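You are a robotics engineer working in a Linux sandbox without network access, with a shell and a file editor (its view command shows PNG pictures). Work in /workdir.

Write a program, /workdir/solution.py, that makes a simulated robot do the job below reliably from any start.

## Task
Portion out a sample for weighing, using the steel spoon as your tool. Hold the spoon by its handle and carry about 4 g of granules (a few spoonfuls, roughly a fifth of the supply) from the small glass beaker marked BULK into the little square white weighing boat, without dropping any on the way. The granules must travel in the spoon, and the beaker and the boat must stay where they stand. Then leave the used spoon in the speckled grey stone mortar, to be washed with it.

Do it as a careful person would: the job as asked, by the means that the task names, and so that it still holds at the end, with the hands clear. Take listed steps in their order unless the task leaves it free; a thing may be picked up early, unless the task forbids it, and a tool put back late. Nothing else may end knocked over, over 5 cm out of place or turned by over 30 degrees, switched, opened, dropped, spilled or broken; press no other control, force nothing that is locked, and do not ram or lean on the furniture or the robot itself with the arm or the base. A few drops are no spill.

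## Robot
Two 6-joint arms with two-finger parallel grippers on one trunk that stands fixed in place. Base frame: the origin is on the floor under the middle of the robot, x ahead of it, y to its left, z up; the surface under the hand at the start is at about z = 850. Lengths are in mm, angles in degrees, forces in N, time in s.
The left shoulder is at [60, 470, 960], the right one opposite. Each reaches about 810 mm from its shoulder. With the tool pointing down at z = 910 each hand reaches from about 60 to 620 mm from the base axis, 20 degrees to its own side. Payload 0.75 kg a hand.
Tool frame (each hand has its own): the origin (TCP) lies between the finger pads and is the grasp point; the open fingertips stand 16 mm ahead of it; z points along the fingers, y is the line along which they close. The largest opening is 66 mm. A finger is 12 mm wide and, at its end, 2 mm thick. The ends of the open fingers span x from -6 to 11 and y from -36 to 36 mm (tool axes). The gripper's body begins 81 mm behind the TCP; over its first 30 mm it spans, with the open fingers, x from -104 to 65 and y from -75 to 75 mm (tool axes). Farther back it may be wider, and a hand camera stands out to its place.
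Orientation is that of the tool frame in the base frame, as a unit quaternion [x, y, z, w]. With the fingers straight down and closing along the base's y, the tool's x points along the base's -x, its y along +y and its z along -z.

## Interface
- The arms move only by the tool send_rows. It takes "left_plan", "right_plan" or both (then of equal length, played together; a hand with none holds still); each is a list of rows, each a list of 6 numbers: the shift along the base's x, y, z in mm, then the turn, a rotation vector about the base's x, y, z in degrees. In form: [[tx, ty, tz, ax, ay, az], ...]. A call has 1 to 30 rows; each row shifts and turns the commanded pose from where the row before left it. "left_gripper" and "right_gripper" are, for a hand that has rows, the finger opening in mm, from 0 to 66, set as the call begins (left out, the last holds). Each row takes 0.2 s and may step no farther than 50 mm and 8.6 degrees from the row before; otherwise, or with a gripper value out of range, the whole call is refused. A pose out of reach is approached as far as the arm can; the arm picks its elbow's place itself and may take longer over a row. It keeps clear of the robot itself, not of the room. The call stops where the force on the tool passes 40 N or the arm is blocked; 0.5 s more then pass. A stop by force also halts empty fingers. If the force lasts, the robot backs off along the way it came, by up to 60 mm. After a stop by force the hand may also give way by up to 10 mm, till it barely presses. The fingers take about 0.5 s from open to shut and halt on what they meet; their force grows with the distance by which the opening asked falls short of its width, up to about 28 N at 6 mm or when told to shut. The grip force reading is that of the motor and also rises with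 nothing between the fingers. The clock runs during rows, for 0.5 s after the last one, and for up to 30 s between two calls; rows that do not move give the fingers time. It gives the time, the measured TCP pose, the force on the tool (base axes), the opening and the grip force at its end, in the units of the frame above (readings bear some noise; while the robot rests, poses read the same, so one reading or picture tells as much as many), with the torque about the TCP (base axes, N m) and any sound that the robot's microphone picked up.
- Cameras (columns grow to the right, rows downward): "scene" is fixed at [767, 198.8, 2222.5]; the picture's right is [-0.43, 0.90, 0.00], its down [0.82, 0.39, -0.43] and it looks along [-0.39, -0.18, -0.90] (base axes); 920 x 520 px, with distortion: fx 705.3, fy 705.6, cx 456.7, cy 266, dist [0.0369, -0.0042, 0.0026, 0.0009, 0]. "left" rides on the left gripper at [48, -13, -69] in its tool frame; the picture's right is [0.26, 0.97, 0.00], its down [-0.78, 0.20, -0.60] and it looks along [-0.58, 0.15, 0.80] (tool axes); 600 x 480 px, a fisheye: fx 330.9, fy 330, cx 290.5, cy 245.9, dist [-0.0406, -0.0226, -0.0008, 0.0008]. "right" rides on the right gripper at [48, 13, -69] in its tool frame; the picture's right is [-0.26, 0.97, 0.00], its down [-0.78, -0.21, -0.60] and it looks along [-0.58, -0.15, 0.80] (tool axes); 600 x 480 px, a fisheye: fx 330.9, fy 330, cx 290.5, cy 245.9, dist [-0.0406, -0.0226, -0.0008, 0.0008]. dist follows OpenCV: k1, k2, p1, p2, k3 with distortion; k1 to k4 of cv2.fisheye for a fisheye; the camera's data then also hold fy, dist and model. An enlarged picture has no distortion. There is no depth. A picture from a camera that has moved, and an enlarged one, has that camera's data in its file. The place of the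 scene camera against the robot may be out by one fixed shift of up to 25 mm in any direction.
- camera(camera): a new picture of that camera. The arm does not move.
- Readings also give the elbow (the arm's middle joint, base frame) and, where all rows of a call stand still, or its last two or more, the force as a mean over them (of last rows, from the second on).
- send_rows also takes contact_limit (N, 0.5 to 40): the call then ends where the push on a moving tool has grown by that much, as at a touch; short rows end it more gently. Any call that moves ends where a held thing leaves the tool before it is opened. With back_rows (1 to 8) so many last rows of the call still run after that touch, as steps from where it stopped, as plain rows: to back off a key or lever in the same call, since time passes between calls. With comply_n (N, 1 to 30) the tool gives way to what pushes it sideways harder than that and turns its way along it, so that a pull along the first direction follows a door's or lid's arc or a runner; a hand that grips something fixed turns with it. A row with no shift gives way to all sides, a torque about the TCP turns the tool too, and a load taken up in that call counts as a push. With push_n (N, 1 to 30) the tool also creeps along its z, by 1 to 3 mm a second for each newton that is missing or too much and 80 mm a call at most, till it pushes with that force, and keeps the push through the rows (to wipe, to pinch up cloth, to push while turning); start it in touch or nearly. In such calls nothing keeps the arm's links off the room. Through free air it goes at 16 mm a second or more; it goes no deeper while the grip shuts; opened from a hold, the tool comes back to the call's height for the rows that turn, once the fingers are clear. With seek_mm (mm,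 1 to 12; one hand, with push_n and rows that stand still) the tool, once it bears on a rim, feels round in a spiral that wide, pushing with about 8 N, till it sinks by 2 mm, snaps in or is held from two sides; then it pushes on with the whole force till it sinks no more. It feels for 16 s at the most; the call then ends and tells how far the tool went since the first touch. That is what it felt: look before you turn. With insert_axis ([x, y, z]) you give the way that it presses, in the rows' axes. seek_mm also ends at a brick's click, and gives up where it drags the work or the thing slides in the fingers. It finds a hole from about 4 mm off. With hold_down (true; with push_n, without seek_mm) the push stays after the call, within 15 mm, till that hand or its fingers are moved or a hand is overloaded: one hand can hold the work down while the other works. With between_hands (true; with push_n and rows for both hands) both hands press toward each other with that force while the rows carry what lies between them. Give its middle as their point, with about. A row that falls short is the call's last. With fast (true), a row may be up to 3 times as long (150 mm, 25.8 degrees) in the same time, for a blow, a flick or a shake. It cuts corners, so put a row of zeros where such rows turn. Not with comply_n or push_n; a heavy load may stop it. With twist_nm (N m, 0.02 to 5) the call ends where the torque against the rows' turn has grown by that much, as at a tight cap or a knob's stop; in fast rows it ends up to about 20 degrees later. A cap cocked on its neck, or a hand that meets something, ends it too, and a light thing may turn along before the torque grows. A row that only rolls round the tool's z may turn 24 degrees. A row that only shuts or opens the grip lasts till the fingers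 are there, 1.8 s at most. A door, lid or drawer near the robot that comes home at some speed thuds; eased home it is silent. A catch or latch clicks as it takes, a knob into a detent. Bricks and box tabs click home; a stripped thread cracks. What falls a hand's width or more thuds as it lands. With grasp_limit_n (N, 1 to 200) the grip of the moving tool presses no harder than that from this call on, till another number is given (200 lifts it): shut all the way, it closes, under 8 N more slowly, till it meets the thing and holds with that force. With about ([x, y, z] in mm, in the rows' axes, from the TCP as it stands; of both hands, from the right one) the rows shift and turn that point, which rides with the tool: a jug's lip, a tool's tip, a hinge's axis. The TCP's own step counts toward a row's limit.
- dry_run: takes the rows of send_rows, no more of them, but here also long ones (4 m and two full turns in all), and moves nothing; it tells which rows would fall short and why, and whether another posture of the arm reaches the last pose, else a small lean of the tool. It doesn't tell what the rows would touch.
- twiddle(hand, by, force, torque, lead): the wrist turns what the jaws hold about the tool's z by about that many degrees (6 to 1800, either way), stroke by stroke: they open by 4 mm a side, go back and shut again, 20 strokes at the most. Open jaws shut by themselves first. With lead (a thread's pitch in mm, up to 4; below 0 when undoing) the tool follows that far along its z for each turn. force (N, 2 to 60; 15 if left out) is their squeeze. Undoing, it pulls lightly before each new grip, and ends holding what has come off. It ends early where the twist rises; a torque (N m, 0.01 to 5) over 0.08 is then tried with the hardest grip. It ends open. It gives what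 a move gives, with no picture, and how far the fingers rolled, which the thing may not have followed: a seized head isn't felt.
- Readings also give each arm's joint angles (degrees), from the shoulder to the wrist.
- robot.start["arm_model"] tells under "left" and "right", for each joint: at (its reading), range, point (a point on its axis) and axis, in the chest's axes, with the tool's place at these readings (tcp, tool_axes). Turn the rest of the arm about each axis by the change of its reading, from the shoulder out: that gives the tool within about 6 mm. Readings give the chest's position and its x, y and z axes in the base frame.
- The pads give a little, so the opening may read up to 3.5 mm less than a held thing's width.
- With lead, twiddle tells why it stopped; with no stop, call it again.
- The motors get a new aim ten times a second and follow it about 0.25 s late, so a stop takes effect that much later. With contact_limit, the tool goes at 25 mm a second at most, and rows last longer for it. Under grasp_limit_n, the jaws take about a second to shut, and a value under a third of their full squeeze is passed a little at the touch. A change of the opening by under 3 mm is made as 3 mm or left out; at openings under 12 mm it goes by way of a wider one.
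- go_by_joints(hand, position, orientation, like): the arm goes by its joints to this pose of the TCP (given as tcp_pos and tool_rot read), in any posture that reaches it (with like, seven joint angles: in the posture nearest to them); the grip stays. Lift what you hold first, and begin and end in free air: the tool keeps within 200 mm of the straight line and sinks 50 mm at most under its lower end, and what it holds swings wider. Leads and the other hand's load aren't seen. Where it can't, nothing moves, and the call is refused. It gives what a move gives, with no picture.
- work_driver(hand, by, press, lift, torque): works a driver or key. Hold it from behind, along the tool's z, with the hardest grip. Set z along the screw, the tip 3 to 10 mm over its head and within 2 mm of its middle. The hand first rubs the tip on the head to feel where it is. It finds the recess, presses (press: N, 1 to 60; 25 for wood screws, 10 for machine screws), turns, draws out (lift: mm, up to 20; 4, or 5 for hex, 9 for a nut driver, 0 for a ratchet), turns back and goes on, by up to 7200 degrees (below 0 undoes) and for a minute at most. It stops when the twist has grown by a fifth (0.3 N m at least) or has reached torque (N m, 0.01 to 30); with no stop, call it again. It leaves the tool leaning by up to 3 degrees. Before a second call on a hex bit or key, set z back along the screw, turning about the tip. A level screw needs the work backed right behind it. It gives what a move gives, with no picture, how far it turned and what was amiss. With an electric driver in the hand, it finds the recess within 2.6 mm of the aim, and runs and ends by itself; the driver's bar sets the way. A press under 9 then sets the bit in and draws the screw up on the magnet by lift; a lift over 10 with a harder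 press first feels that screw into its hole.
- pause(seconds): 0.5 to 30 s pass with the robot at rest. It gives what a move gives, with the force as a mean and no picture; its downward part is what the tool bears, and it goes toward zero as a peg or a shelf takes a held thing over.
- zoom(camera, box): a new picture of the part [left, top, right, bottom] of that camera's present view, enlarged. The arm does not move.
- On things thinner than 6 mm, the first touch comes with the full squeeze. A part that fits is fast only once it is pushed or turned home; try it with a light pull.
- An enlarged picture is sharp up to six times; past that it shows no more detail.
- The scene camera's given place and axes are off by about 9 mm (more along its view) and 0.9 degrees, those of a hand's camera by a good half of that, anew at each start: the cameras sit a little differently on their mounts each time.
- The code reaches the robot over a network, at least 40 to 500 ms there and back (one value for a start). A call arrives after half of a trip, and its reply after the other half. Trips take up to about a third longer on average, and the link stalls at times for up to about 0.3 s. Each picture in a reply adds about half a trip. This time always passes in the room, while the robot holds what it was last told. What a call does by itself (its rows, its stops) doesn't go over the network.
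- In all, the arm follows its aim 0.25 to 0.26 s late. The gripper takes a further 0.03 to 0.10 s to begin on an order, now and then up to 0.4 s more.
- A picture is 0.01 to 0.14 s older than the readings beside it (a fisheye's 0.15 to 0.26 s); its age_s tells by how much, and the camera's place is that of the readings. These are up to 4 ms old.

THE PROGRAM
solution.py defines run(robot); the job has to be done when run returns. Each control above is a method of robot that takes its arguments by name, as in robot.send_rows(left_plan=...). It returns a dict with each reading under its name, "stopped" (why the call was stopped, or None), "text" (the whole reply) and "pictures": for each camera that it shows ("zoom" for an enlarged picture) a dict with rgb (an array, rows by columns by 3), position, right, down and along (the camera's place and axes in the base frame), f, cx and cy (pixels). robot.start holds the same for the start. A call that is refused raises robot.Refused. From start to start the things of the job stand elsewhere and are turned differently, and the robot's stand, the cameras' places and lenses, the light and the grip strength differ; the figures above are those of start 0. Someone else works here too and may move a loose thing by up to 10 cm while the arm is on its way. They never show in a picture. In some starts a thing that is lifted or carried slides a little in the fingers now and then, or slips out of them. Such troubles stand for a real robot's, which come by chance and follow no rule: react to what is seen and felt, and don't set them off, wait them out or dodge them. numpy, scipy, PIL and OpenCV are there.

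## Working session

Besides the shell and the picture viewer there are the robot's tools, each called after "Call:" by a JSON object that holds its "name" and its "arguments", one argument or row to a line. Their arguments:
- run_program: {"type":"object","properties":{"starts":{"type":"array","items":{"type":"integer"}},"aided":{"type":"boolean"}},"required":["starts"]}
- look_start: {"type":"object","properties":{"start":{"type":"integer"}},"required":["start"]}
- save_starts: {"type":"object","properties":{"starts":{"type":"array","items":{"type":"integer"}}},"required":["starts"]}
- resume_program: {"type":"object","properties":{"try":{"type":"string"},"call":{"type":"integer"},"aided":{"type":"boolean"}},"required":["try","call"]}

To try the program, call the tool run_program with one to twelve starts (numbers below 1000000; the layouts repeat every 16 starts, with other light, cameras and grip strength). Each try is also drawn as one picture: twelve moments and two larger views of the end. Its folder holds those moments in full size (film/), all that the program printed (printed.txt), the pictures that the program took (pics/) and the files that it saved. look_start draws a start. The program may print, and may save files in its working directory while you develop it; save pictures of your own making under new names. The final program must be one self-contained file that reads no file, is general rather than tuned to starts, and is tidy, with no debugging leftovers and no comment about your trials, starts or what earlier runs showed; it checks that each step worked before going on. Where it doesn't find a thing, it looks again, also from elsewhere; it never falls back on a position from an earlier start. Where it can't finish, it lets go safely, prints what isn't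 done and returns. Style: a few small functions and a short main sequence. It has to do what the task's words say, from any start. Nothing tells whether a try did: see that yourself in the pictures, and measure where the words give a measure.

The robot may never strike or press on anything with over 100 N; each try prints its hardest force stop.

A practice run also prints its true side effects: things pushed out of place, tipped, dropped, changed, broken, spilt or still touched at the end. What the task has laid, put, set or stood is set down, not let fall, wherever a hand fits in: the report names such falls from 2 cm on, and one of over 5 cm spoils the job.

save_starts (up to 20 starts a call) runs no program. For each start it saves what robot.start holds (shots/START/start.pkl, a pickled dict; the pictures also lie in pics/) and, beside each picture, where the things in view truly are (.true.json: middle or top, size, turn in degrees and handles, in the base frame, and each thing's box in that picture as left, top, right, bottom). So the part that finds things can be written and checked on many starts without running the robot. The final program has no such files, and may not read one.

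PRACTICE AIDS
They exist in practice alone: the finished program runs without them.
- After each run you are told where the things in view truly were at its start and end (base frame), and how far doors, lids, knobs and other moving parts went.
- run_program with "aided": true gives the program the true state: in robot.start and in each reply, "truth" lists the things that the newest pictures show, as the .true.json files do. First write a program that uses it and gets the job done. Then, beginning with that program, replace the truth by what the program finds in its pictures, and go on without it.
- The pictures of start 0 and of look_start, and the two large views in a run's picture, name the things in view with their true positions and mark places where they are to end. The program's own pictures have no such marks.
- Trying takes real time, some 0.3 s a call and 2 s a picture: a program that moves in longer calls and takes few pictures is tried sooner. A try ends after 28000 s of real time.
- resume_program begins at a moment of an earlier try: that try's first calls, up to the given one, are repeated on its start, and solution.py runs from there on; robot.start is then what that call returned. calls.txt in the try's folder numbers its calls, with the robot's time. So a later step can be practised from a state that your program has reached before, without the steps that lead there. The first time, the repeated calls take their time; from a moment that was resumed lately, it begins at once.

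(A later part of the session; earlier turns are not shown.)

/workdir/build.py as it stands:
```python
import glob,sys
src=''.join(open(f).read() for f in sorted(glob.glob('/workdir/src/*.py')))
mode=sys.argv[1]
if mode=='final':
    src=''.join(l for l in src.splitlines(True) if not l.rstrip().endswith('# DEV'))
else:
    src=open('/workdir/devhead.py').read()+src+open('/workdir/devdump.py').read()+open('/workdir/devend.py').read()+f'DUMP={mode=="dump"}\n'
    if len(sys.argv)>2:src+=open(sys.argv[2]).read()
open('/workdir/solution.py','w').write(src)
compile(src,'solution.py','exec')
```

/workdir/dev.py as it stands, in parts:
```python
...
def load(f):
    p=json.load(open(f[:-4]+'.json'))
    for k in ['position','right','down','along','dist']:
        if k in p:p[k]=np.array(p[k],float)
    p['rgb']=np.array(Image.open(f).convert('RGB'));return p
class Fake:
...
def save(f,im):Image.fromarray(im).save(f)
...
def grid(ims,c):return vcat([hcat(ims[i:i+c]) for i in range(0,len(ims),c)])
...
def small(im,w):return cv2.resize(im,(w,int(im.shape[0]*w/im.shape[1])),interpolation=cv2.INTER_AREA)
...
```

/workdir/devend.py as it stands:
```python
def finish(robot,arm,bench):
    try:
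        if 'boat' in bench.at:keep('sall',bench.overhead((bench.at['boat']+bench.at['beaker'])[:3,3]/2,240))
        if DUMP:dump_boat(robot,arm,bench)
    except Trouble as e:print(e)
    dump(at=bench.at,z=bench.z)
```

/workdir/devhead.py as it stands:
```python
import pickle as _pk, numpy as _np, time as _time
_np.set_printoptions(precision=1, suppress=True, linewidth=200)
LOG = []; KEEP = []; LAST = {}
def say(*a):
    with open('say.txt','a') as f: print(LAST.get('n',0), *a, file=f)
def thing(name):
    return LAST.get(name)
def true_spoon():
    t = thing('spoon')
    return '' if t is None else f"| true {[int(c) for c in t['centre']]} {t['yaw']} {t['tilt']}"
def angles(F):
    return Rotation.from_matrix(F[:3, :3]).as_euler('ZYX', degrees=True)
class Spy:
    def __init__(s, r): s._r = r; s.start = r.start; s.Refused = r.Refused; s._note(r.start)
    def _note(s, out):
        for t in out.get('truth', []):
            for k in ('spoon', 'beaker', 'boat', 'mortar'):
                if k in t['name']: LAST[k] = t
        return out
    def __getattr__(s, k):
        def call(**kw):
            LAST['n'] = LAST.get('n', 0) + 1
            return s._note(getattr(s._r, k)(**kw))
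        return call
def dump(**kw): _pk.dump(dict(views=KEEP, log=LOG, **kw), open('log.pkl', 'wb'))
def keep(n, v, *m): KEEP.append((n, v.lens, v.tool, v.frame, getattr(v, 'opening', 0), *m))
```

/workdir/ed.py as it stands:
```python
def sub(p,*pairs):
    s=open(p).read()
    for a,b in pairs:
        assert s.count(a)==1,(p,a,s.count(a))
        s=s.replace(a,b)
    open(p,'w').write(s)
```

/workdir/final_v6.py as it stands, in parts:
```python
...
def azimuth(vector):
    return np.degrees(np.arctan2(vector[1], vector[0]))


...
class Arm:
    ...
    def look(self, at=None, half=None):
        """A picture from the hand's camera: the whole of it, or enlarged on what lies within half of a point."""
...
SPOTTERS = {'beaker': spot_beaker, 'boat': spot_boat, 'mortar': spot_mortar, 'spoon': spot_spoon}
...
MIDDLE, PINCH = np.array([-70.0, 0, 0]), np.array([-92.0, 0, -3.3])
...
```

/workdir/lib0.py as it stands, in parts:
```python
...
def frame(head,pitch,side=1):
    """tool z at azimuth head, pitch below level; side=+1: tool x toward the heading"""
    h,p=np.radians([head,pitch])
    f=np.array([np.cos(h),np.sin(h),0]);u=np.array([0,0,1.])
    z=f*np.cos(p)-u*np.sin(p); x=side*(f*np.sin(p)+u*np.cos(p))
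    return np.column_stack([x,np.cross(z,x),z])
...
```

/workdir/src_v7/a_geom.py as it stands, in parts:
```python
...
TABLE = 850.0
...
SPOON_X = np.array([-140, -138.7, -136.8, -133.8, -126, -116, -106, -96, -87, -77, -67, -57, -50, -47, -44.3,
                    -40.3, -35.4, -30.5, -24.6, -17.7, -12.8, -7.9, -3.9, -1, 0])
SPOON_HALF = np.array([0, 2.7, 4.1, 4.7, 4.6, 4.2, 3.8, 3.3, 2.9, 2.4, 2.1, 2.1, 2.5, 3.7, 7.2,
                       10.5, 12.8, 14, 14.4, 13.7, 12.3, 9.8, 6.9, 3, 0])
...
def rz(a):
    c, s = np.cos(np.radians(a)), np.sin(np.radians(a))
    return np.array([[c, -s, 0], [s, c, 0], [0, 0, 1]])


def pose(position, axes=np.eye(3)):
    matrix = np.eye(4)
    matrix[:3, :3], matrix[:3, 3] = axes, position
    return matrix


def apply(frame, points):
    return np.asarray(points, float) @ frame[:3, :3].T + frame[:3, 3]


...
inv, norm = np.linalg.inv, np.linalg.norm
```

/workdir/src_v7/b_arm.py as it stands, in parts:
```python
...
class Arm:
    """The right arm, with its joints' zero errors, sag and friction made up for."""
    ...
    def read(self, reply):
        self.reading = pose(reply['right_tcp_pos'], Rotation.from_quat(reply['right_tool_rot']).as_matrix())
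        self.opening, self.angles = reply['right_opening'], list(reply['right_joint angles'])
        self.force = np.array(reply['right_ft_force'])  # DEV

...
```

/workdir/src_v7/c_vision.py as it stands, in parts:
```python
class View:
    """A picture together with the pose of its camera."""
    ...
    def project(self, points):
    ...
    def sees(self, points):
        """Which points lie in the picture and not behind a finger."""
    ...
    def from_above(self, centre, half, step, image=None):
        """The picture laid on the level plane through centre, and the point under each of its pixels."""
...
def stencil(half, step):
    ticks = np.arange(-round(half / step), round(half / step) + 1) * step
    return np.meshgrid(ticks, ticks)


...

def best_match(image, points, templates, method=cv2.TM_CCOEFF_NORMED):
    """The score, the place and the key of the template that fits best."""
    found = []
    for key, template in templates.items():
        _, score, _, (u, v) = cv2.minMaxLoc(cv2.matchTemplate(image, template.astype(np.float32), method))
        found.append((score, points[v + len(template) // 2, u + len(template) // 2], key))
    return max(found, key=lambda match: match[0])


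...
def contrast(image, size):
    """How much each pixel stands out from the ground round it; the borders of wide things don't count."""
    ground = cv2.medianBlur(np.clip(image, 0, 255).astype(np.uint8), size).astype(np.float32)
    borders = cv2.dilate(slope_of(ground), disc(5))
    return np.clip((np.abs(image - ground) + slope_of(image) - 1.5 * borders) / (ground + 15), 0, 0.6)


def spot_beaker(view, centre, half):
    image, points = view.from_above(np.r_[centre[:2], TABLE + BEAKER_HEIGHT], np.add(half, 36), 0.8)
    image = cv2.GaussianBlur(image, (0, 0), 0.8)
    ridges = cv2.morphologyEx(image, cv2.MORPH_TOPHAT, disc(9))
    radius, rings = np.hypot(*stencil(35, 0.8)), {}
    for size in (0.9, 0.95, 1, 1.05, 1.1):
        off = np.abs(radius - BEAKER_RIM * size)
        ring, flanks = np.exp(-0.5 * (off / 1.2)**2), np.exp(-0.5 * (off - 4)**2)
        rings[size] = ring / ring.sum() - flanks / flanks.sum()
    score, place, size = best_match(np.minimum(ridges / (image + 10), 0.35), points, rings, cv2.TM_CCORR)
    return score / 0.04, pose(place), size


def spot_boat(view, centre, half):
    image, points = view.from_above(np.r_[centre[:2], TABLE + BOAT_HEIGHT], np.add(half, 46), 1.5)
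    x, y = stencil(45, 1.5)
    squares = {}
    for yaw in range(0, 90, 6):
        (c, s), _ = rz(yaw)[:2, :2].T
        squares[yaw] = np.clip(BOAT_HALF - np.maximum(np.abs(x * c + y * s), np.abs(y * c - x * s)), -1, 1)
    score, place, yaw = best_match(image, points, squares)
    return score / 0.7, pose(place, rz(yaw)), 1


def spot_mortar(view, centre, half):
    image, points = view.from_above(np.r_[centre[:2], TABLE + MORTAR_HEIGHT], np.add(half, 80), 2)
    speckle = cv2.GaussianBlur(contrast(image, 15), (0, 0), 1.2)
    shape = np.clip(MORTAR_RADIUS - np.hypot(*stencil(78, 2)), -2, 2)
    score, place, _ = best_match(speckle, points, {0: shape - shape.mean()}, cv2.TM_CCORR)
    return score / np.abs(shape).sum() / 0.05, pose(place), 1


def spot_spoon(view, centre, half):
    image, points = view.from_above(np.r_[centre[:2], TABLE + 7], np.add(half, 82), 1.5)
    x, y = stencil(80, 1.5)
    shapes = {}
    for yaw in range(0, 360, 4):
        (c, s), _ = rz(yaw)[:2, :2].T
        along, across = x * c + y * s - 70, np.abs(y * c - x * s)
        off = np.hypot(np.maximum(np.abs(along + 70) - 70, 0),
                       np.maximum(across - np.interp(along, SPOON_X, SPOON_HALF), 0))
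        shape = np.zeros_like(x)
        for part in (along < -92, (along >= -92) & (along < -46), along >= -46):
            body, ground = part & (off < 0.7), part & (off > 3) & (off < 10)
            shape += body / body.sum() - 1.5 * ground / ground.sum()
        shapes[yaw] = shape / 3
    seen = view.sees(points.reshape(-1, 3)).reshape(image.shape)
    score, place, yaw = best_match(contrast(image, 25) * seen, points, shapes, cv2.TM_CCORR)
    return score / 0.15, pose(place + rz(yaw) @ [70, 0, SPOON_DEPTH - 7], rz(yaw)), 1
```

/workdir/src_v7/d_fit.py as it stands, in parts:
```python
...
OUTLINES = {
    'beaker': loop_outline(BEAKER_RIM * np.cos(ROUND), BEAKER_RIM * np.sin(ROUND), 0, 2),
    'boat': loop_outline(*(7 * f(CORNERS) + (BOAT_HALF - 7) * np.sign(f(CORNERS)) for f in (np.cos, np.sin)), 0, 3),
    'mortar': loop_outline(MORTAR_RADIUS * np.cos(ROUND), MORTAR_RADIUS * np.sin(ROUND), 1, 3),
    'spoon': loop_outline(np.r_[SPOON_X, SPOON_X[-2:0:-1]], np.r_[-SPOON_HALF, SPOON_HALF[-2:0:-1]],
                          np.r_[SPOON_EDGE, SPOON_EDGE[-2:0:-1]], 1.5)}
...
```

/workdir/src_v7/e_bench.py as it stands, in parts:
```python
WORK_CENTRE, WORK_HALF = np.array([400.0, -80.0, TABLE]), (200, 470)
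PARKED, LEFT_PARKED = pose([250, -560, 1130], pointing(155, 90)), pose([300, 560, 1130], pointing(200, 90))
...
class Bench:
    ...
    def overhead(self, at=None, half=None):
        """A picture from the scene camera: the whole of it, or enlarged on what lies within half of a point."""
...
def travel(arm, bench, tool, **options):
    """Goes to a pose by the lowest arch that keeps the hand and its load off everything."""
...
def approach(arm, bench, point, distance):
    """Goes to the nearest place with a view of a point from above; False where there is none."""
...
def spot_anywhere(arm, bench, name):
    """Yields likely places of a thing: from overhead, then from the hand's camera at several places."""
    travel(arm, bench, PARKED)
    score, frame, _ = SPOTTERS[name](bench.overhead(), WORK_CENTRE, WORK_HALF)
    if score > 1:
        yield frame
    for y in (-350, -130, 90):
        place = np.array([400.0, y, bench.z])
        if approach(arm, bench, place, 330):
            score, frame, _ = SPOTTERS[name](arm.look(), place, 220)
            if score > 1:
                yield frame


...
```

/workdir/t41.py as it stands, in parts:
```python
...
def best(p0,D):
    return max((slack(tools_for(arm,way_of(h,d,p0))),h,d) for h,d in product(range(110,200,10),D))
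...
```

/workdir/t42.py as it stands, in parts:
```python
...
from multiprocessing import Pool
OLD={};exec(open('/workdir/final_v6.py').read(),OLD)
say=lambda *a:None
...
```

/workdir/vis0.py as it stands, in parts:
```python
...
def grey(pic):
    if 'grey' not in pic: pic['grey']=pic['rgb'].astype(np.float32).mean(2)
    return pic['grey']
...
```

View /workdir/v/a.png

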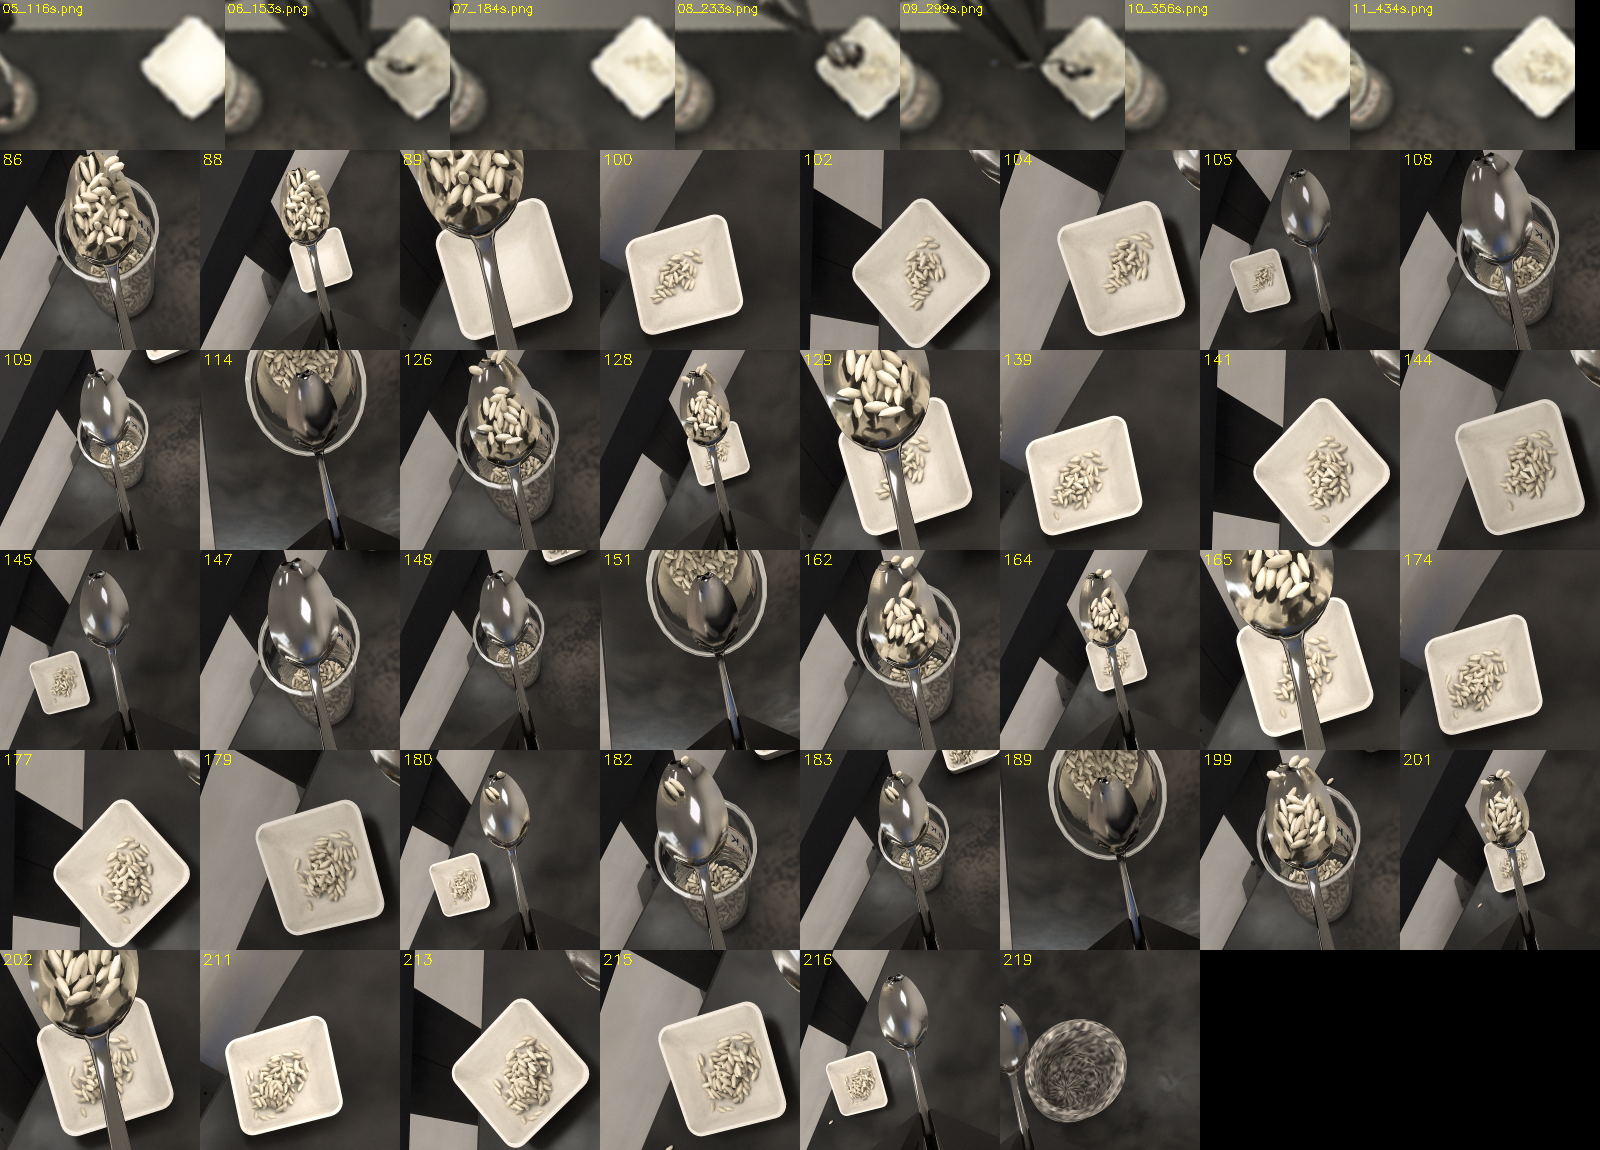

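```bash
cd /workdir && cat > t46.py <<'E'
exec(open('dev.py').read())
from multiprocessing import Pool
cv2.setNumThreads(1)
seen=pickle.load(open('overheads.pkl','rb'))
def truth(n):
    T=json.load(open(f'shots/{n%16}/pics/000_scene.true.json'))['things']
    sp=[t for t in T if 'spoon' in t['name']][0];return np.array(sp['centre'][:2]),sp['yaw']
def shapes(kind):
    x,y=stencil(80,1.5);out={}
    for yaw in range(0,360,4):
        (c,s),_=rz(yaw)[:2,:2].T
        along,across=x*c+y*s-70,np.abs(y*c-x*s)
        off=np.hypot(np.maximum(np.abs(along+70)-70,0),np.maximum(across-np.interp(along,SPOON_X,SPOON_HALF),0))
        S=0
        parts=[along<-92,(along>=-92)&(along<-46),along>=-46]
        if kind>=1:parts[2]=(along>=-46)&((across>6)|(off>3))
        if kind==2:parts=parts[:2]+[parts[2]&(y*c-x*s>0),parts[2]&(y*c-x*s<0)]
        for part in parts:
            body,ground=part&(off<.7),part&(off>3)&(off<10)
            S=S+(body/body.sum()-1.5*ground/ground.sum())
        out[yaw]=(S/len(parts)).astype(np.float32)
    return out
SH=[shapes(k) for k in range(3)]
def rate(v,centre,half,n):
    image,points=v.from_above(np.r_[centre[:2],TABLE+7],np.add(half,82),1.5)
    see=v.sees(points.reshape(-1,3)).reshape(image.shape);c=(contrast(image,25)*see).astype(np.float32)
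    ground=cv2.medianBlur(image.astype(np.uint8),25).astype(np.float32)
    dark=ground<2*np.median(ground[see][:])
    h=len(SH[0][0])//2;pts=points[h:-h,h:-h];m,yaw=truth(n);near=norm(pts[...,:2]-m,axis=2)<60;out=[]
    for k,im in ((0,c),(1,c),(2,c),(1,c*dark),(2,c*dark)):
        S=np.array([cv2.matchTemplate(im,t,cv2.TM_CCORR) for t in SH[k].values()])/.15
        B=S.max(0);t=np.where(near,B,-9);f=np.where(norm(pts[...,:2]-pts.reshape(-1,3)[t.argmax()][:2],axis=2)>70,B,-9)
        ty=4*S.reshape(len(S),-1)[:,t.argmax()].argmax();rank=0;F=f.copy()
        while F.max()>t.max() and rank<9:
            rank+=1;F[norm(pts-pts.reshape(-1,3)[F.argmax()],axis=2)<70]=-9
        out.append((t.max(),f.max(),rank,(ty-yaw+180)%360-180))
    return n,np.array(out)
def over(a):
    n,r=a;return rate(View(load(r+'/pics/003_scene.png')),WORK_CENTRE,WORK_HALF,n)
def hand(a):
    n,r=a;m,yaw=truth(n);S=pose([*m,859.3],rz(yaw))@pose([70,0,0]);P=apply(S,OUTLINES['spoon'][0])
    v0=View(load(r+'/pics/000_right.png'))
    st=Fake(0).start;arm=Arm(Fake(0));best=None
    for f in sorted(glob.glob(r+'/pics/*right.png'))[1:10]:
        v=View(load(f));v.tool=v.given@inv(arm.given_mount);v.opening=66
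        big=np.vstack([P+[a,b,0] for a in (-20,20) for b in (-20,20)])
        d=norm(v.frame[:3,3]-np.r_[m,850])
        if v.sees(big).all() and norm(v.project(big)-[290,246],axis=1).max()<280 and (best is None or d<best[0]):best=d,v
    if best is None or best[0]>380:return None
    return rate(best[1],np.array([400,m[1]+40,850.]),220,n)
with Pool(2) as p:
  for fn in (over,hand):
    R=[x for x in p.map(fn,list(seen.items())) if x];A=np.array([o for n,o in R]);print(fn.__name__,len(R))
    for k in range(5):print(k,'ratio',np.percentile(A[:,k,0]/A[:,k,1],[0,2,5,20,50]),'true',np.percentile(A[:,k,0],[0,5,50]),'false',np.percentile(A[:,k,1],[50,95,100]),'yawbad',(np.abs(A[:,k,3])>20).sum(),'ranks',np.bincount(A[:,k,2].astype(int)))
r='runs/093_start269/pics/'
arm=Arm(Fake(0));v=View(load(r+'047_right.png'));v.tool=v.given@inv(arm.given_mount);v.opening=66
print(rate(v,np.array([400,-350,850.]),220,269))
E
time timeout 570 python t46.py
```

```text
over 95
0 ratio [0.87 1.29 1.48 1.79 2.05] true [1.86 2.15 2.41] false [1.17 1.75 2.49] yawbad 0 ranks [94  1]
1 ratio [1.03 1.38 1.57 1.86 2.04] true [1.82 2.08 2.43] false [1.16 1.6  2.16] yawbad 0 ranks [95]
2 ratio [1.26 1.44 1.5  1.9  2.38] true [1.67 1.84 2.32] false [0.96 1.51 1.72] yawbad 0 ranks [95]
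3 ratio [1.03 1.38 1.59 1.84 2.03] true [1.84 2.07 2.45] false [1.18 1.6  2.16] yawbad 0 ranks [95]
4 ratio [1.26 1.49 1.58 1.99 2.33] true [1.63 1.79 2.32] false [0.96 1.34 1.72] yawbad 0 ranks [95]
hand 50
0 ratio [0.92 0.97 1.11 1.36 1.62] true [1.59 1.68 2.32] false [1.38 1.98 2.06] yawbad 1 ranks [48  2]
1 ratio [0.96 1.14 1.16 1.41 1.7 ] true [1.62 1.67 2.23] false [1.28 1.74 1.99] yawbad 0 ranks [49  1]
2 ratio [0.95 0.99 1.04 1.41 1.75] true [1.38 1.49 2.06] false [1.21 1.62 1.75] yawbad 3 ranks [48  2]
3 ratio [1.14 1.16 1.23 1.45 1.76] true [1.62 1.66 2.23] false [1.27 1.72 1.99] yawbad 0 ranks [50]
4 ratio [0.95 1.03 1.05 1.41 1.78] true [1.38 1.42 2.08] false [1.19 1.62 1.75] yawbad 3 ranks [49  1]
(269, array([[ 1.68,  2.42,  3.  , -4.  ],
       [ 1.72,  2.23,  3.  , -4.  ],
       [ 1.66,  1.81,  3.  , -4.  ],
       [ 1.83,  2.23,  1.  , -4.  ],
       [ 1.75,  1.71,  0.  , -4.  ]]))
real	1m49.882s
user	3m8.364s
sys	0m21.034s
```

```bash
cd /workdir && python - <<'E'
from ed import sub
sub('src/c_vision.py',
('''def best_match(image, points, templates, method=cv2.TM_CCOEFF_NORMED):
    """The score, the place and the key of the template that fits best."""
    found = []
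    for key, template in templates.items():
        _, score, _, (u, v) = cv2.minMaxLoc(cv2.matchTemplate(image, template.astype(np.float32), method))
        found.append((score, points[v + len(template) // 2, u + len(template) // 2], key))
    return max(found, key=lambda match: match[0])
''','''def best_match(image, points, templates, skip, method=cv2.TM_CCORR):
    """The score, the place and the key of the template that fits best, with the first skip places passed over."""
    scores = np.array([cv2.matchTemplate(image, t.astype(np.float32), method).ravel() for t in templates.values()])
    margin = len(next(iter(templates.values()))) // 2
    places, best = points[margin:-margin, margin:-margin].reshape(-1, 3), scores.max(0)
    for _ in range(skip):
        best[norm(places - places[best.argmax()], axis=1) < 70] = -1
    return best.max(), places[best.argmax()], list(templates)[scores[:, best.argmax()].argmax()]
'''),
("def spot_beaker(view, centre, half):","def spot_beaker(view, centre, half, skip=0):"),
("def spot_boat(view, centre, half):","def spot_boat(view, centre, half, skip=0):"),
("def spot_mortar(view, centre, half):","def spot_mortar(view, centre, half, skip=0):"),
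("def spot_spoon(view, centre, half):","def spot_spoon(view, centre, half, skip=0):"),
("points, rings, cv2.TM_CCORR)","points, rings, skip)"),
("best_match(image, points, squares)","best_match(image, points, squares, skip, cv2.TM_CCOEFF_NORMED)"),
("{0: shape - shape.mean()}, cv2.TM_CCORR)","{0: shape - shape.mean()}, skip)"),
("points, shapes, cv2.TM_CCORR)","points, shapes, skip)"),
("(along >= -92) & (along < -46), along >= -46):","(along >= -92) & (along < -46), (along >= -46) & ((across > 6) | (off > 3))):"),
)
sub('src/e_bench.py',
('''    travel(arm, bench, PARKED)
    score, frame, _ = SPOTTERS[name](bench.overhead(), WORK_CENTRE, WORK_HALF)
    if score > 1:
        yield frame
    for y in (-350, -130, 90):
        place = np.array([400.0, y, bench.z])
        if approach(arm, bench, place, 330):
            score, frame, _ = SPOTTERS[name](arm.look(), place, 220)
            if score > 1:
                yield frame
''','''    def likely(view, centre, half):
        for skip in range(4):
            score, frame, _ = SPOTTERS[name](view, centre, half, skip)
            if score < 1:
                break
            yield frame

    travel(arm, bench, PARKED)
    yield from likely(bench.overhead(), WORK_CENTRE, WORK_HALF)
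    for y in (-350, -130, 90):
        place = np.array([400.0, y, bench.z])
        if approach(arm, bench, place, 330):
            yield from likely(arm.look(), place, 220)
'''))
E
cat > t47.py <<'E'
exec(open('dev.py').read())
from multiprocessing import Pool
cv2.setNumThreads(1)
OLD={};exec(open('/workdir/final_v6.py').read(),OLD)
seen=pickle.load(open('overheads.pkl','rb'))
arm=Arm(Fake(0))
def one(a):
    n,r=a;out=[]
    v=View(load(r+'/pics/003_scene.png'))
    same=[np.abs(SPOTTERS[k](v,WORK_CENTRE,WORK_HALF)[1]-OLD['SPOTTERS'][k](v,WORK_CENTRE,WORK_HALF)[1]).max() for k in ('beaker','boat','mortar')]
    for f in sorted(glob.glob(r+'/pics/*right.png')):
        i=int(os.path.basename(f)[:3]);z=f.replace(f'{i:03d}_right',f'{i+1:03d}_zoom')
        if i<35 or not os.path.exists(z):continue
        v=View(load(f));v.tool=v.given@inv(arm.given_mount);v.opening=66;Z=View(load(z))
        e,d=Z.frame[:3,3],Z.frame[:3,:3]@np.r_[(np.array(Z.grey.shape[::-1])/2-[Z.lens['cx'],Z.lens['cy']])/Z.lens['f'],1];c=e+d*(857-e[2])/d[2]
        a,b=spot_spoon(v,c,40),OLD['spot_spoon'](v,c,40)
        out.append((n,i,a[0],b[0],norm(apply(a[1],MIDDLE)-apply(b[1],MIDDLE)),(azimuth(a[1][:3,0])-azimuth(b[1][:3,0])+180)%360-180))
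    return max(same),out
with Pool(2) as p:R=p.map(one,[a for a in seen.items() if a[0]!=269])
print('others differ by',max(r[0] for r in R))
A=np.array([o for r in R for o in r[1]]);print(len(A),np.percentile(A[:,2],[0,5,50]),np.percentile(A[:,3],[0,5,50]),np.percentile(A[:,4],[50,95,100]))
for a in A[(A[:,4]>6)|(np.abs(A[:,5])>5)]:print(a,seen[int(a[0])])
v=View(load('runs/093_start269/pics/040_scene.png'))
for k in range(4):s,f,_=spot_spoon(v,WORK_CENTRE,WORK_HALF,k);print(s,apply(f,MIDDLE),azimuth(f[:3,0]))
E
awk 'length>120 && !/# DEV/' src/*; time timeout 570 python t47.py
```

```text
others differ by 0.0
347 [0.3  1.15 2.65] [0.34 1.16 2.61] [ 0.    3.35 28.54]
[12.   66.    1.99  2.01 28.54  4.  ] runs/024_start12
[12.   69.    0.7   0.65 10.61 88.  ] runs/024_start12
[ 12.    72.     1.03   1.     7.5  176.  ] runs/024_start12
[ 12.   122.     1.86   1.72   6.18   4.  ] runs/024_start12
[ 12.   127.     1.61   1.59   9.     0.  ] runs/024_start12
[ 12.   147.     1.53   1.67   9.12   4.  ] runs/024_start12
[ 12.   180.     1.66   1.88   7.65   4.  ] runs/024_start12
[ 3.   59.    2.24  2.27  6.71  4.  ] runs/025_start3
[ 3.   63.    0.51  0.46 18.   20.  ] runs/025_start3
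[113.    46.     2.02   1.99  15.3    0.  ] runs/029_start113
2.2143972 [ 341.5 -399.5  859.3] -8.000000000000025
2.1613612 [226.  232.  859.3] 92.0
1.9049572 [224.5  41.5 859.3] -91.99999999999999
1.8173952 [227.5 157.  859.3] -87.99999999999999
real	1m30.282s
user	2m40.282s
sys	0m5.684s
```

```bash
cd /workdir && python - <<'E'
s=open('t46.py').read()
a=s.index("        if kind>=1:");b=s.index("SH=[")
s=s[:a]+'''        parts[2]=(along>=-46)&((across>6)|(off>3))
        for part,w in zip(parts,(1,1,(1,1,1,1,1.5)[kind])):
            body,ground=part&(off<.7),part&(off>3)&(off<10)
            S=S+w*(body/body.sum()-1.5*ground/ground.sum())
        tip=(along>3)&(off<10)&(across<5);ends=(np.abs(along+70)>73)&(off<10)&(across<5)
        S=S-[0,.5*tip/tip.sum(),tip/tip.sum(),ends/ends.sum(),.5*tip/tip.sum()][kind]
        out[yaw]=(S/(3.5 if kind==4 else 3)).astype(np.float32)
    return out
'''+s[b:]
s=s.replace("range(3)]","range(5)]").replace("((0,c),(1,c),(2,c),(1,c*dark),(2,c*dark))","[(k,c) for k in range(5)]")
s+="print(over((269,'runs/093_start269')))\n"
open('t48.py','w').write(s)
E
time timeout 570 python t48.py
```

```text
over 95
0 ratio [1.03 1.38 1.57 1.86 2.04] true [1.82 2.08 2.43] false [1.16 1.6  2.16] yawbad 0 ranks [95]
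1 ratio [1.02 1.36 1.56 1.85 2.08] true [1.74 2.01 2.37] false [1.11 1.52 2.15] yawbad 0 ranks [95]
2 ratio [1.02 1.36 1.52 1.84 2.09] true [1.67 1.94 2.32] false [1.09 1.52 2.14] yawbad 0 ranks [95]
3 ratio [1.11 1.64 1.74 2.12 2.86] true [1.71 1.91 2.31] false [0.79 1.31 1.74] yawbad 0 ranks [95]
4 ratio [1.15 1.44 1.54 1.95 2.31] true [1.67 1.86 2.32] false [0.98 1.41 1.88] yawbad 0 ranks [95]
hand 50
0 ratio [0.96 1.14 1.16 1.41 1.7 ] true [1.62 1.67 2.23] false [1.28 1.74 1.99] yawbad 0 ranks [49  1]
1 ratio [0.99 1.06 1.13 1.44 1.7 ] true [1.59 1.65 2.18] false [1.26 1.72 1.99] yawbad 0 ranks [49  1]
2 ratio [1.02 1.02 1.1  1.43 1.63] true [1.51 1.63 2.16] false [1.26 1.7  1.99] yawbad 0 ranks [50]
3 ratio [1.18 1.24 1.24 1.43 1.78] true [1.43 1.59 2.07] false [1.13 1.6  1.81] yawbad 0 ranks [50]
4 ratio [0.95 0.97 1.12 1.47 1.76] true [1.41 1.48 2.08] false [1.13 1.63 1.73] yawbad 3 ranks [48  2]
(269, array([[ 1.72,  2.23,  3.  , -4.  ],
       [ 1.68,  2.23,  3.  , -4.  ],
       [ 1.65,  2.23,  3.  , -4.  ],
       [ 1.62,  1.98,  1.  , -4.  ],
       [ 1.65,  1.91,  3.  , -4.  ]]))
(269, array([[ 2.22,  2.16,  0.  , -4.  ],
       [ 2.2 ,  2.15,  0.  , -4.  ],
       [ 2.18,  2.14,  0.  , -4.  ],
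       [ 1.93,  1.74,  0.  , -4.  ],
       [ 2.16,  1.88,  0.  ,  0.  ]]))
real	1m56.216s
user	3m17.009s
sys	0m23.803s
```

```bash
cd /workdir && python - <<'E'
from ed import sub
sub('src/c_vision.py',
("        shape = np.zeros_like(x)\n","        past_ends = (np.abs(along + 70) > 73) & (off < 10) & (across < 5)\n        shape = past_ends / -past_ends.sum()\n"),
("def spot_spoon(view, centre, half, skip=0):\n","def spot_spoon(view, centre, half, skip=0):\n    \"\"\"The handle, the neck and the bowl's sides stand out from the ground; unlike an edge, the spoon has ends.\"\"\"\n"))
E
sed -n '/^def spot_spoon/,/^def enlarged/p' src/c_vision.py; awk 'length>120 && !/# DEV/' src/*; time timeout 570 python t47.py; grep -n -i "force" runs/093_start275/calls.txt | head -3
```

```text
def spot_spoon(view, centre, half, skip=0):
    """The handle, the neck and the bowl's sides stand out from the ground; unlike an edge, the spoon has ends."""
    image, points = view.from_above(np.r_[centre[:2], TABLE + 7], np.add(half, 82), 1.5)
    x, y = stencil(80, 1.5)
    shapes = {}
    for yaw in range(0, 360, 4):
        (c, s), _ = rz(yaw)[:2, :2].T
        along, across = x * c + y * s - 70, np.abs(y * c - x * s)
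        off = np.hypot(np.maximum(np.abs(along + 70) - 70, 0),
                       np.maximum(across - np.interp(along, SPOON_X, SPOON_HALF), 0))
        past_ends = (np.abs(along + 70) > 73) & (off < 10) & (across < 5)
        shape = past_ends / -past_ends.sum()
        for part in (along < -92, (along >= -92) & (along < -46), (along >= -46) & ((across > 6) | (off > 3))):
            body, ground = part & (off < 0.7), part & (off > 3) & (off < 10)
            shape += body / body.sum() - 1.5 * ground / ground.sum()
        shapes[yaw] = shape / 3
    seen = view.sees(points.reshape(-1, 3)).reshape(image.shape)
    score, place, yaw = best_match(contrast(image, 25) * seen, points, shapes, skip)
    return score / 0.15, pose(place + rz(yaw) @ [70, 0, SPOON_DEPTH - 7], rz(yaw)), 1
others differ by 0.0
347 [0.21 0.77 2.55] [0.34 1.16 2.61] [ 0.    9.   89.86]
[12.   66.    1.25  2.01 62.43 76.  ] runs/024_start12
[ 12.    69.     0.55   0.65  37.53 -12.  ] runs/024_start12
[ 12.    72.     0.95   1.     7.5  176.  ] runs/024_start12
[ 12.    77.     0.72   1.13  85.41 156.  ] runs/024_start12
[ 12.    82.     1.27   1.87   9.   172.  ] runs/024_start12
[ 12.    87.     0.96   1.5    4.74 172.  ] runs/024_start12
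[ 12.    97.     0.7    1.06  86.18 160.  ] runs/024_start12
[ 12.   117.     0.68   1.2   89.86 156.  ] runs/024_start12
[ 12.   122.     1.27   1.72   6.18   4.  ] runs/024_start12
[ 12.   127.     0.98   1.59   9.     0.  ] runs/024_start12
[ 12.   136.     0.68   1.06   4.74 124.  ] runs/024_start12
[ 12.   141.     1.37   1.92   7.65 172.  ] runs/024_start12
[ 12.   147.     0.97   1.67  17.1   -8.  ] runs/024_start12
[ 12.   156.     0.64   1.23   8.08 124.  ] runs/024_start12
[ 12.   161.     0.99   1.61  10.5  172.  ] runs/024_start12
[ 12.   166.     1.03   1.61  13.58 168.  ] runs/024_start12
[ 12.   176.     0.68   1.15  86.7  156.  ] runs/024_start12
[ 12.   180.     1.24   1.88  10.61 172.  ] runs/024_start12
[   9.     44.      0.67    0.96   53.01 -156.  ] runs/026_start9
[113.    46.     1.34   1.99  16.77   0.  ] runs/029_start113
[115.    48.     0.72   0.94  18.25 -24.  ] runs/029_start115
[ 18.    38.     0.37   0.42  75.73 -88.  ] runs/031_start18
[142.    81.     1.94   2.33  10.61   4.  ] runs/059_start142
[ 149.     46.      1.63    1.7    41.7  -180.  ] runs/072_start149
[151.    42.     1.94   2.5    6.18   0.  ] runs/072_start151
[220.    46.     0.29   0.34   6.     8.  ] runs/080_start220
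[234.   190.     0.28   0.51  10.92   4.  ] runs/080_start234
[257.    76.     0.65   0.78   8.08   8.  ] runs/087_start257
[266.    45.     1.59   2.1    6.18   4.  ] runs/093_start266
1.9382194 [ 344.5 -399.5  859.3] -8.000000000000025
1.7239232 [224.5 226.  859.3] -96.0
1.492204 [223.   41.5 859.3] 96.00000000000001
1.4155356 [224.5 130.  859.3] -96.0
real	1m28.003s
user	2m38.335s
sys	0m5.609s
```

```bash
cd /workdir && cat > t49.py <<'E'
exec(open('dev.py').read())
OLD={};exec(open('/workdir/final_v6.py').read(),OLD)
arm=Arm(Fake(0));ims=[]
for r,i in (('024_start12',66),('024_start12',82),('026_start9',44),('029_start113',46),('029_start115',48),('059_start142',81),('072_start149',46),('072_start151',42),('087_start257',76),('093_start266',45),('080_start220',46),('031_start18',38)):
    f=f'runs/{r}/pics/{i:03d}_right.png';z=f.replace(f'{i:03d}_right',f'{i+1:03d}_zoom')
    v=View(load(f));v.tool=v.given@inv(arm.given_mount);v.opening=66;Z=View(load(z))
    e,d=Z.frame[:3,3],Z.frame[:3,:3]@np.r_[(np.array(Z.grey.shape[::-1])/2-[Z.lens['cx'],Z.lens['cy']])/Z.lens['f'],1];c=e+d*(857-e[2])/d[2]
    im=v.rgb.copy()
    for fn,col in ((spot_spoon,(255,0,0)),(OLD['spot_spoon'],(0,255,0))):
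        for p in v.project(apply(fn(v,c,40)[1],OUTLINES['spoon'][0][::3])):cv2.circle(im,tuple(p.astype(int)),1,col,-1)
    ims.append(cv2.putText(small(im,420),f'{r} {i}',(2,14),0,.5,(255,255,0)))
save('v/a.png',grid(ims,4))
E
python t49.py
```

```text
(no output)
```

View /workdir/v/a.png

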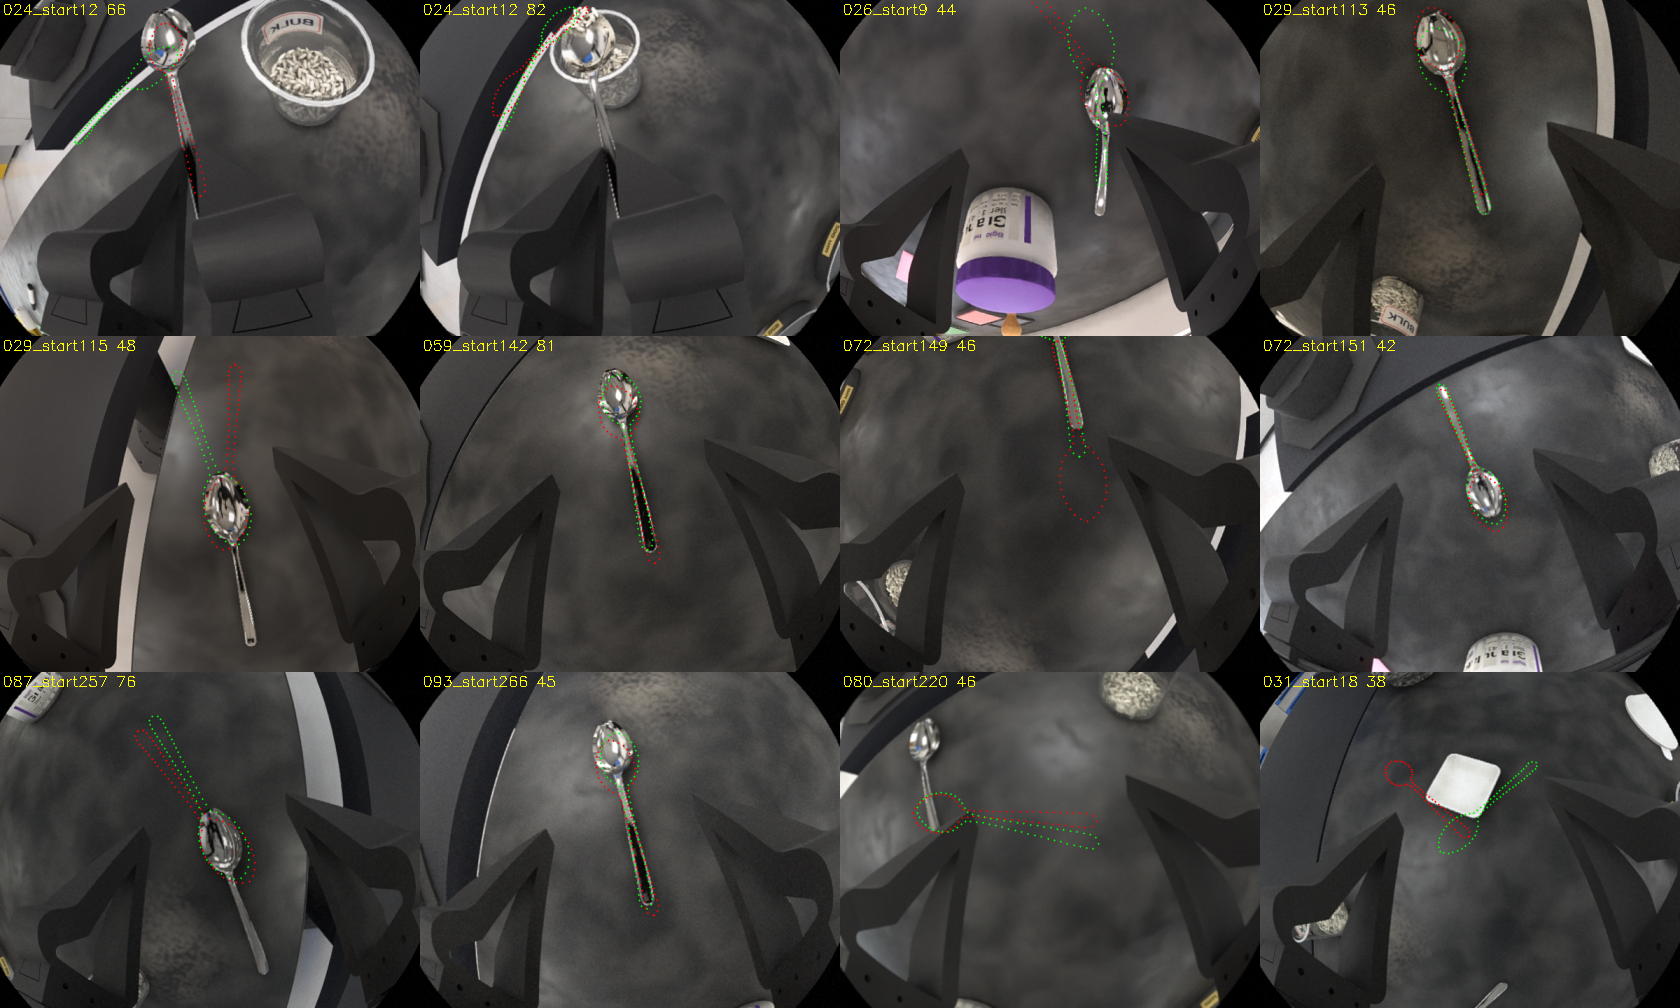

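```bash
cd /workdir && grep -n -B4 -A4 go_by_joints runs/093_start275/calls.txt | tail -12; cat inj5.py | head -30; cat > inj6.py <<'E'
_spoon=SPOTTERS['spoon']
SPOTTERS['spoon']=lambda view,centre,half,skip=0:_spoon(view,centre,half,(1,2,0,3)[skip] if view.tool is None else skip)
E
python build.py dev inj6.py
```

```text
5-5 13.9 s send_rows
6-6 14.0 s camera
--
44-44 79.0 s send_rows
45-45 79.9 s send_rows
46-46 80.7 s send_rows
47-47 81.7 s send_rows
48:48 83.1 s go_by_joints
49-49 84.8 s send_rows
50-50 86.2 s send_rows
51-51 87.8 s send_rows
52-52 88.0 s zoom
_weigh=weigh
CNT={'w':0}
def weigh(arm,bench):
    CNT['w']+=1
    if CNT['w']==3:
        rng=np.random.default_rng(int(abs(arm.zero).sum()*1000))
        for _ in range(2000):
            S=pose([rng.uniform(300,450),rng.uniform(-420,-100),bench.z+rng.uniform(60,105)],rz(rng.uniform(0,360))@ry(rng.uniform(0,15)))@pose(-MIDDLE)
            T=S@inv(arm.hold);flat=pose([0,0,bench.z+12-S[2,3]])@S
            if slack([T])>10 and bench.height(apply(S,SPOON_POINTS),margin=25).max()==bench.z and bench.room([T],HAND_POINTS)>20:break
        travel(arm,bench,T,rest=2);say('INJECT drop',apply(S,MIDDLE),angles(S))
        bench.robot.send_rows(right_plan=[[0]*6]*3,right_gripper=20);arm.read(bench.robot.send_rows(right_plan=[[0]*6]*4,right_gripper=0));bench.overhead();say(true_spoon())
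    return _weigh(arm,bench)
```

Call:
{"name": "run_program", "arguments": {
  "starts": [269],
  "aided": true
}}

```text
start 269: the program ran to its end; ended at 690 s after 306 calls; force stops 0; side effects: none; picture: runs/094_start269/film.png
truly, at the start (base frame, mm): sampling spoon middle [314.0, -372.0, 857.0], turned -4.0 degrees; beaker middle [385.0, -235.0, 886.0], turned -160.0 degrees; weighing boat middle [348.0, -4.0, 858.0], turned -105.0 degrees; mortar middle [320.0, 231.0, 895.0], turned -139.0 degrees; blister pouch middle [579.0, 520.0, 854.0], turned -96.0 degrees; bench towel middle [371.0, 698.0, 851.0], its own corners [[250.0, 849.0, 852.0], [259.0, 551.0, 852.0], [482.0, 552.0, 851.0], [474.0, 848.0, 851.0]], 100% lying open; blister pouch middle [579.0, 630.0, 854.0], turned -91.0 degrees; granulate jar cap middle [548.0, -500.0, 927.0], turned -96.0 degrees; granulate jar middle [548.0, -500.0, 891.0], turned -96.0 degrees; blister pouch middle [579.0, 740.0, 854.0], turned -86.0 degrees; test sieve middle [668.0, -270.0, 867.0], turned -90.0 degrees
truly, at the end (base frame, mm): sampling spoon middle [395.0, 139.0, 922.0], turned 129.0 degrees; beaker middle [379.0, -236.0, 886.0], turned -154.0 degrees; weighing boat middle [348.0, -4.0, 858.0], turned -105.0 degrees; mortar middle [376.0, 158.0, 895.0], turned -140.0 degrees; bench towel middle [371.0, 698.0, 851.0], its own corners [[250.0, 849.0, 852.0], [259.0, 551.0, 852.0], [482.0, 552.0, 851.0], [474.0, 848.0, 851.0]], 100% lying open; granulate jar cap middle [548.0, -500.0, 927.0], turned -96.0 degrees; blister pouch middle [579.0, 520.0, 854.0], turned -96.0 degrees; blister pouch middle [579.0, 630.0, 854.0], turned -91.0 degrees; granulate jar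 middle [548.0, -500.0, 891.0], turned -96.0 degrees; release card middle [518.0, -720.0, 851.0], turned -86.0 degrees; blister pouch middle [579.0, 740.0, 854.0], turned -86.0 degrees
truly, parts that move: prep bench fourth drawer slides from 0 (shut) to 380 (open) mm: 0 at the start, 0 to 0 on the way, 0 at the end; prep bench third top drawer slides from 0 (shut) to 380 (open) mm: 0 at the start, 0 to 0 on the way, 0 at the end; prep bench fifth drawer slides from 0 (shut) to 380 (open) mm: 0 at the start, 0 to 0 on the way, 0 at the end
the boat holds about 0.0 g
the boat holds about 1.5 g
the boat holds about 2.0 g
the boat holds about 2.9 g
the boat holds about 3.5 g
the boat holds about 3.9 g
stow: the mortar was not found
stow: the mortar was not found
stow: the mortar was not at its place
```

```bash
cd /workdir; ls runs/094_start269; cat devhead.py devend.py | head -60; grep -n -E "mortar|lying|stow" runs/094_start269/*.txt | cut -c1-200 | head -70
```

```text
calls.txt
film
film.png
log.pkl
pics
printed.txt
say.txt
solution.py
import pickle as _pk, numpy as _np, time as _time
_np.set_printoptions(precision=1, suppress=True, linewidth=200)
LOG = []; KEEP = []; LAST = {}
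def say(*a):
    with open('say.txt','a') as f: print(LAST.get('n',0), *a, file=f)
def thing(name):
    return LAST.get(name)
def true_spoon():
    t = thing('spoon')
    return '' if t is None else f"| true {[int(c) for c in t['centre']]} {t['yaw']} {t['tilt']}"
def angles(F):
    return Rotation.from_matrix(F[:3, :3]).as_euler('ZYX', degrees=True)
class Spy:
    def __init__(s, r): s._r = r; s.start = r.start; s.Refused = r.Refused; s._note(r.start)
    def _note(s, out):
        for t in out.get('truth', []):
            for k in ('spoon', 'beaker', 'boat', 'mortar'):
                if k in t['name']: LAST[k] = t
        return out
    def __getattr__(s, k):
        def call(**kw):
            LAST['n'] = LAST.get('n', 0) + 1
            return s._note(getattr(s._r, k)(**kw))
        return call
def dump(**kw): _pk.dump(dict(views=KEEP, log=LOG, **kw), open('log.pkl', 'wb'))
def keep(n, v, *m): KEEP.append((n, v.lens, v.tool, v.frame, getattr(v, 'opening', 0), *m))
def finish(robot,arm,bench):
    try:
        if 'boat' in bench.at:keep('sall',bench.overhead((bench.at['boat']+bench.at['beaker'])[:3,3]/2,240))
        if DUMP:dump_boat(robot,arm,bench)
    except Trouble as e:print(e)
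    dump(at=bench.at,z=bench.z)
runs/094_start269/printed.txt:7:stow: the mortar was not found
runs/094_start269/printed.txt:8:stow: the mortar was not found
runs/094_start269/printed.txt:9:stow: the mortar was not at its place
runs/094_start269/say.txt:6:34 lying [178.  226.2 858.9] [-80.6  -1.2  40.3] 0.44 | true [314, -372, 857] -4.0 0
runs/094_start269/say.txt:7:37 lying [178.8 124.4 858.6] [-80.4  -3.   43.7] 0.44 | true [314, -372, 857] -4.0 0
runs/094_start269/say.txt:8:40 lying [ 317.9 -365.   861.1] [-2.8  0.2 -4.7] 0.94 | true [314, -372, 857] -4.0 0
runs/094_start269/say.txt:9:44 lying [ 317.4 -364.5  861.2] [-1.8 -0.   0.1] 0.79 | true [314, -372, 857] -4.0 0
runs/094_start269/say.txt:13:65 lying [ 394.7 -375.   861.2] [-20.3  -0.    0.9] 0.75 | true [390, -384, 857] -22.0 0
runs/094_start269/say.txt:92:249 mortar [-8.7  5.8 -0.3] 0.2 [376.0, 158.0, 895.0]
runs/094_start269/say.txt:93:255 mortar [ 37.8 -88.4   4. ] 0.38 [376.0, 158.0, 895.0]
runs/094_start269/say.txt:96:266 mortar [ 3.4 -7.8  0.4] 0.19 [376.0, 158.0, 895.0]
runs/094_start269/say.txt:97:271 mortar [ 25.2 -89.7  -0.3] 0.36 [376.0, 158.0, 895.0]
runs/094_start269/say.txt:100:282 mortar [ 3.4 -7.7  0.5] 0.23 [376.0, 158.0, 895.0]
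runs/094_start269/say.txt:101:287 mortar [ 47.8 -71.7  -0.3] 0.91 [376.0, 158.0, 895.0]
runs/094_start269/say.txt:104:292 mortar [-0.  -0.3 -0.5] 1.0 [376.0, 158.0, 895.0]
runs/094_start269/say.txt:105:292 mortar way 661 (120, 56, -60, 24) [79.7 21.7 14.5]
```

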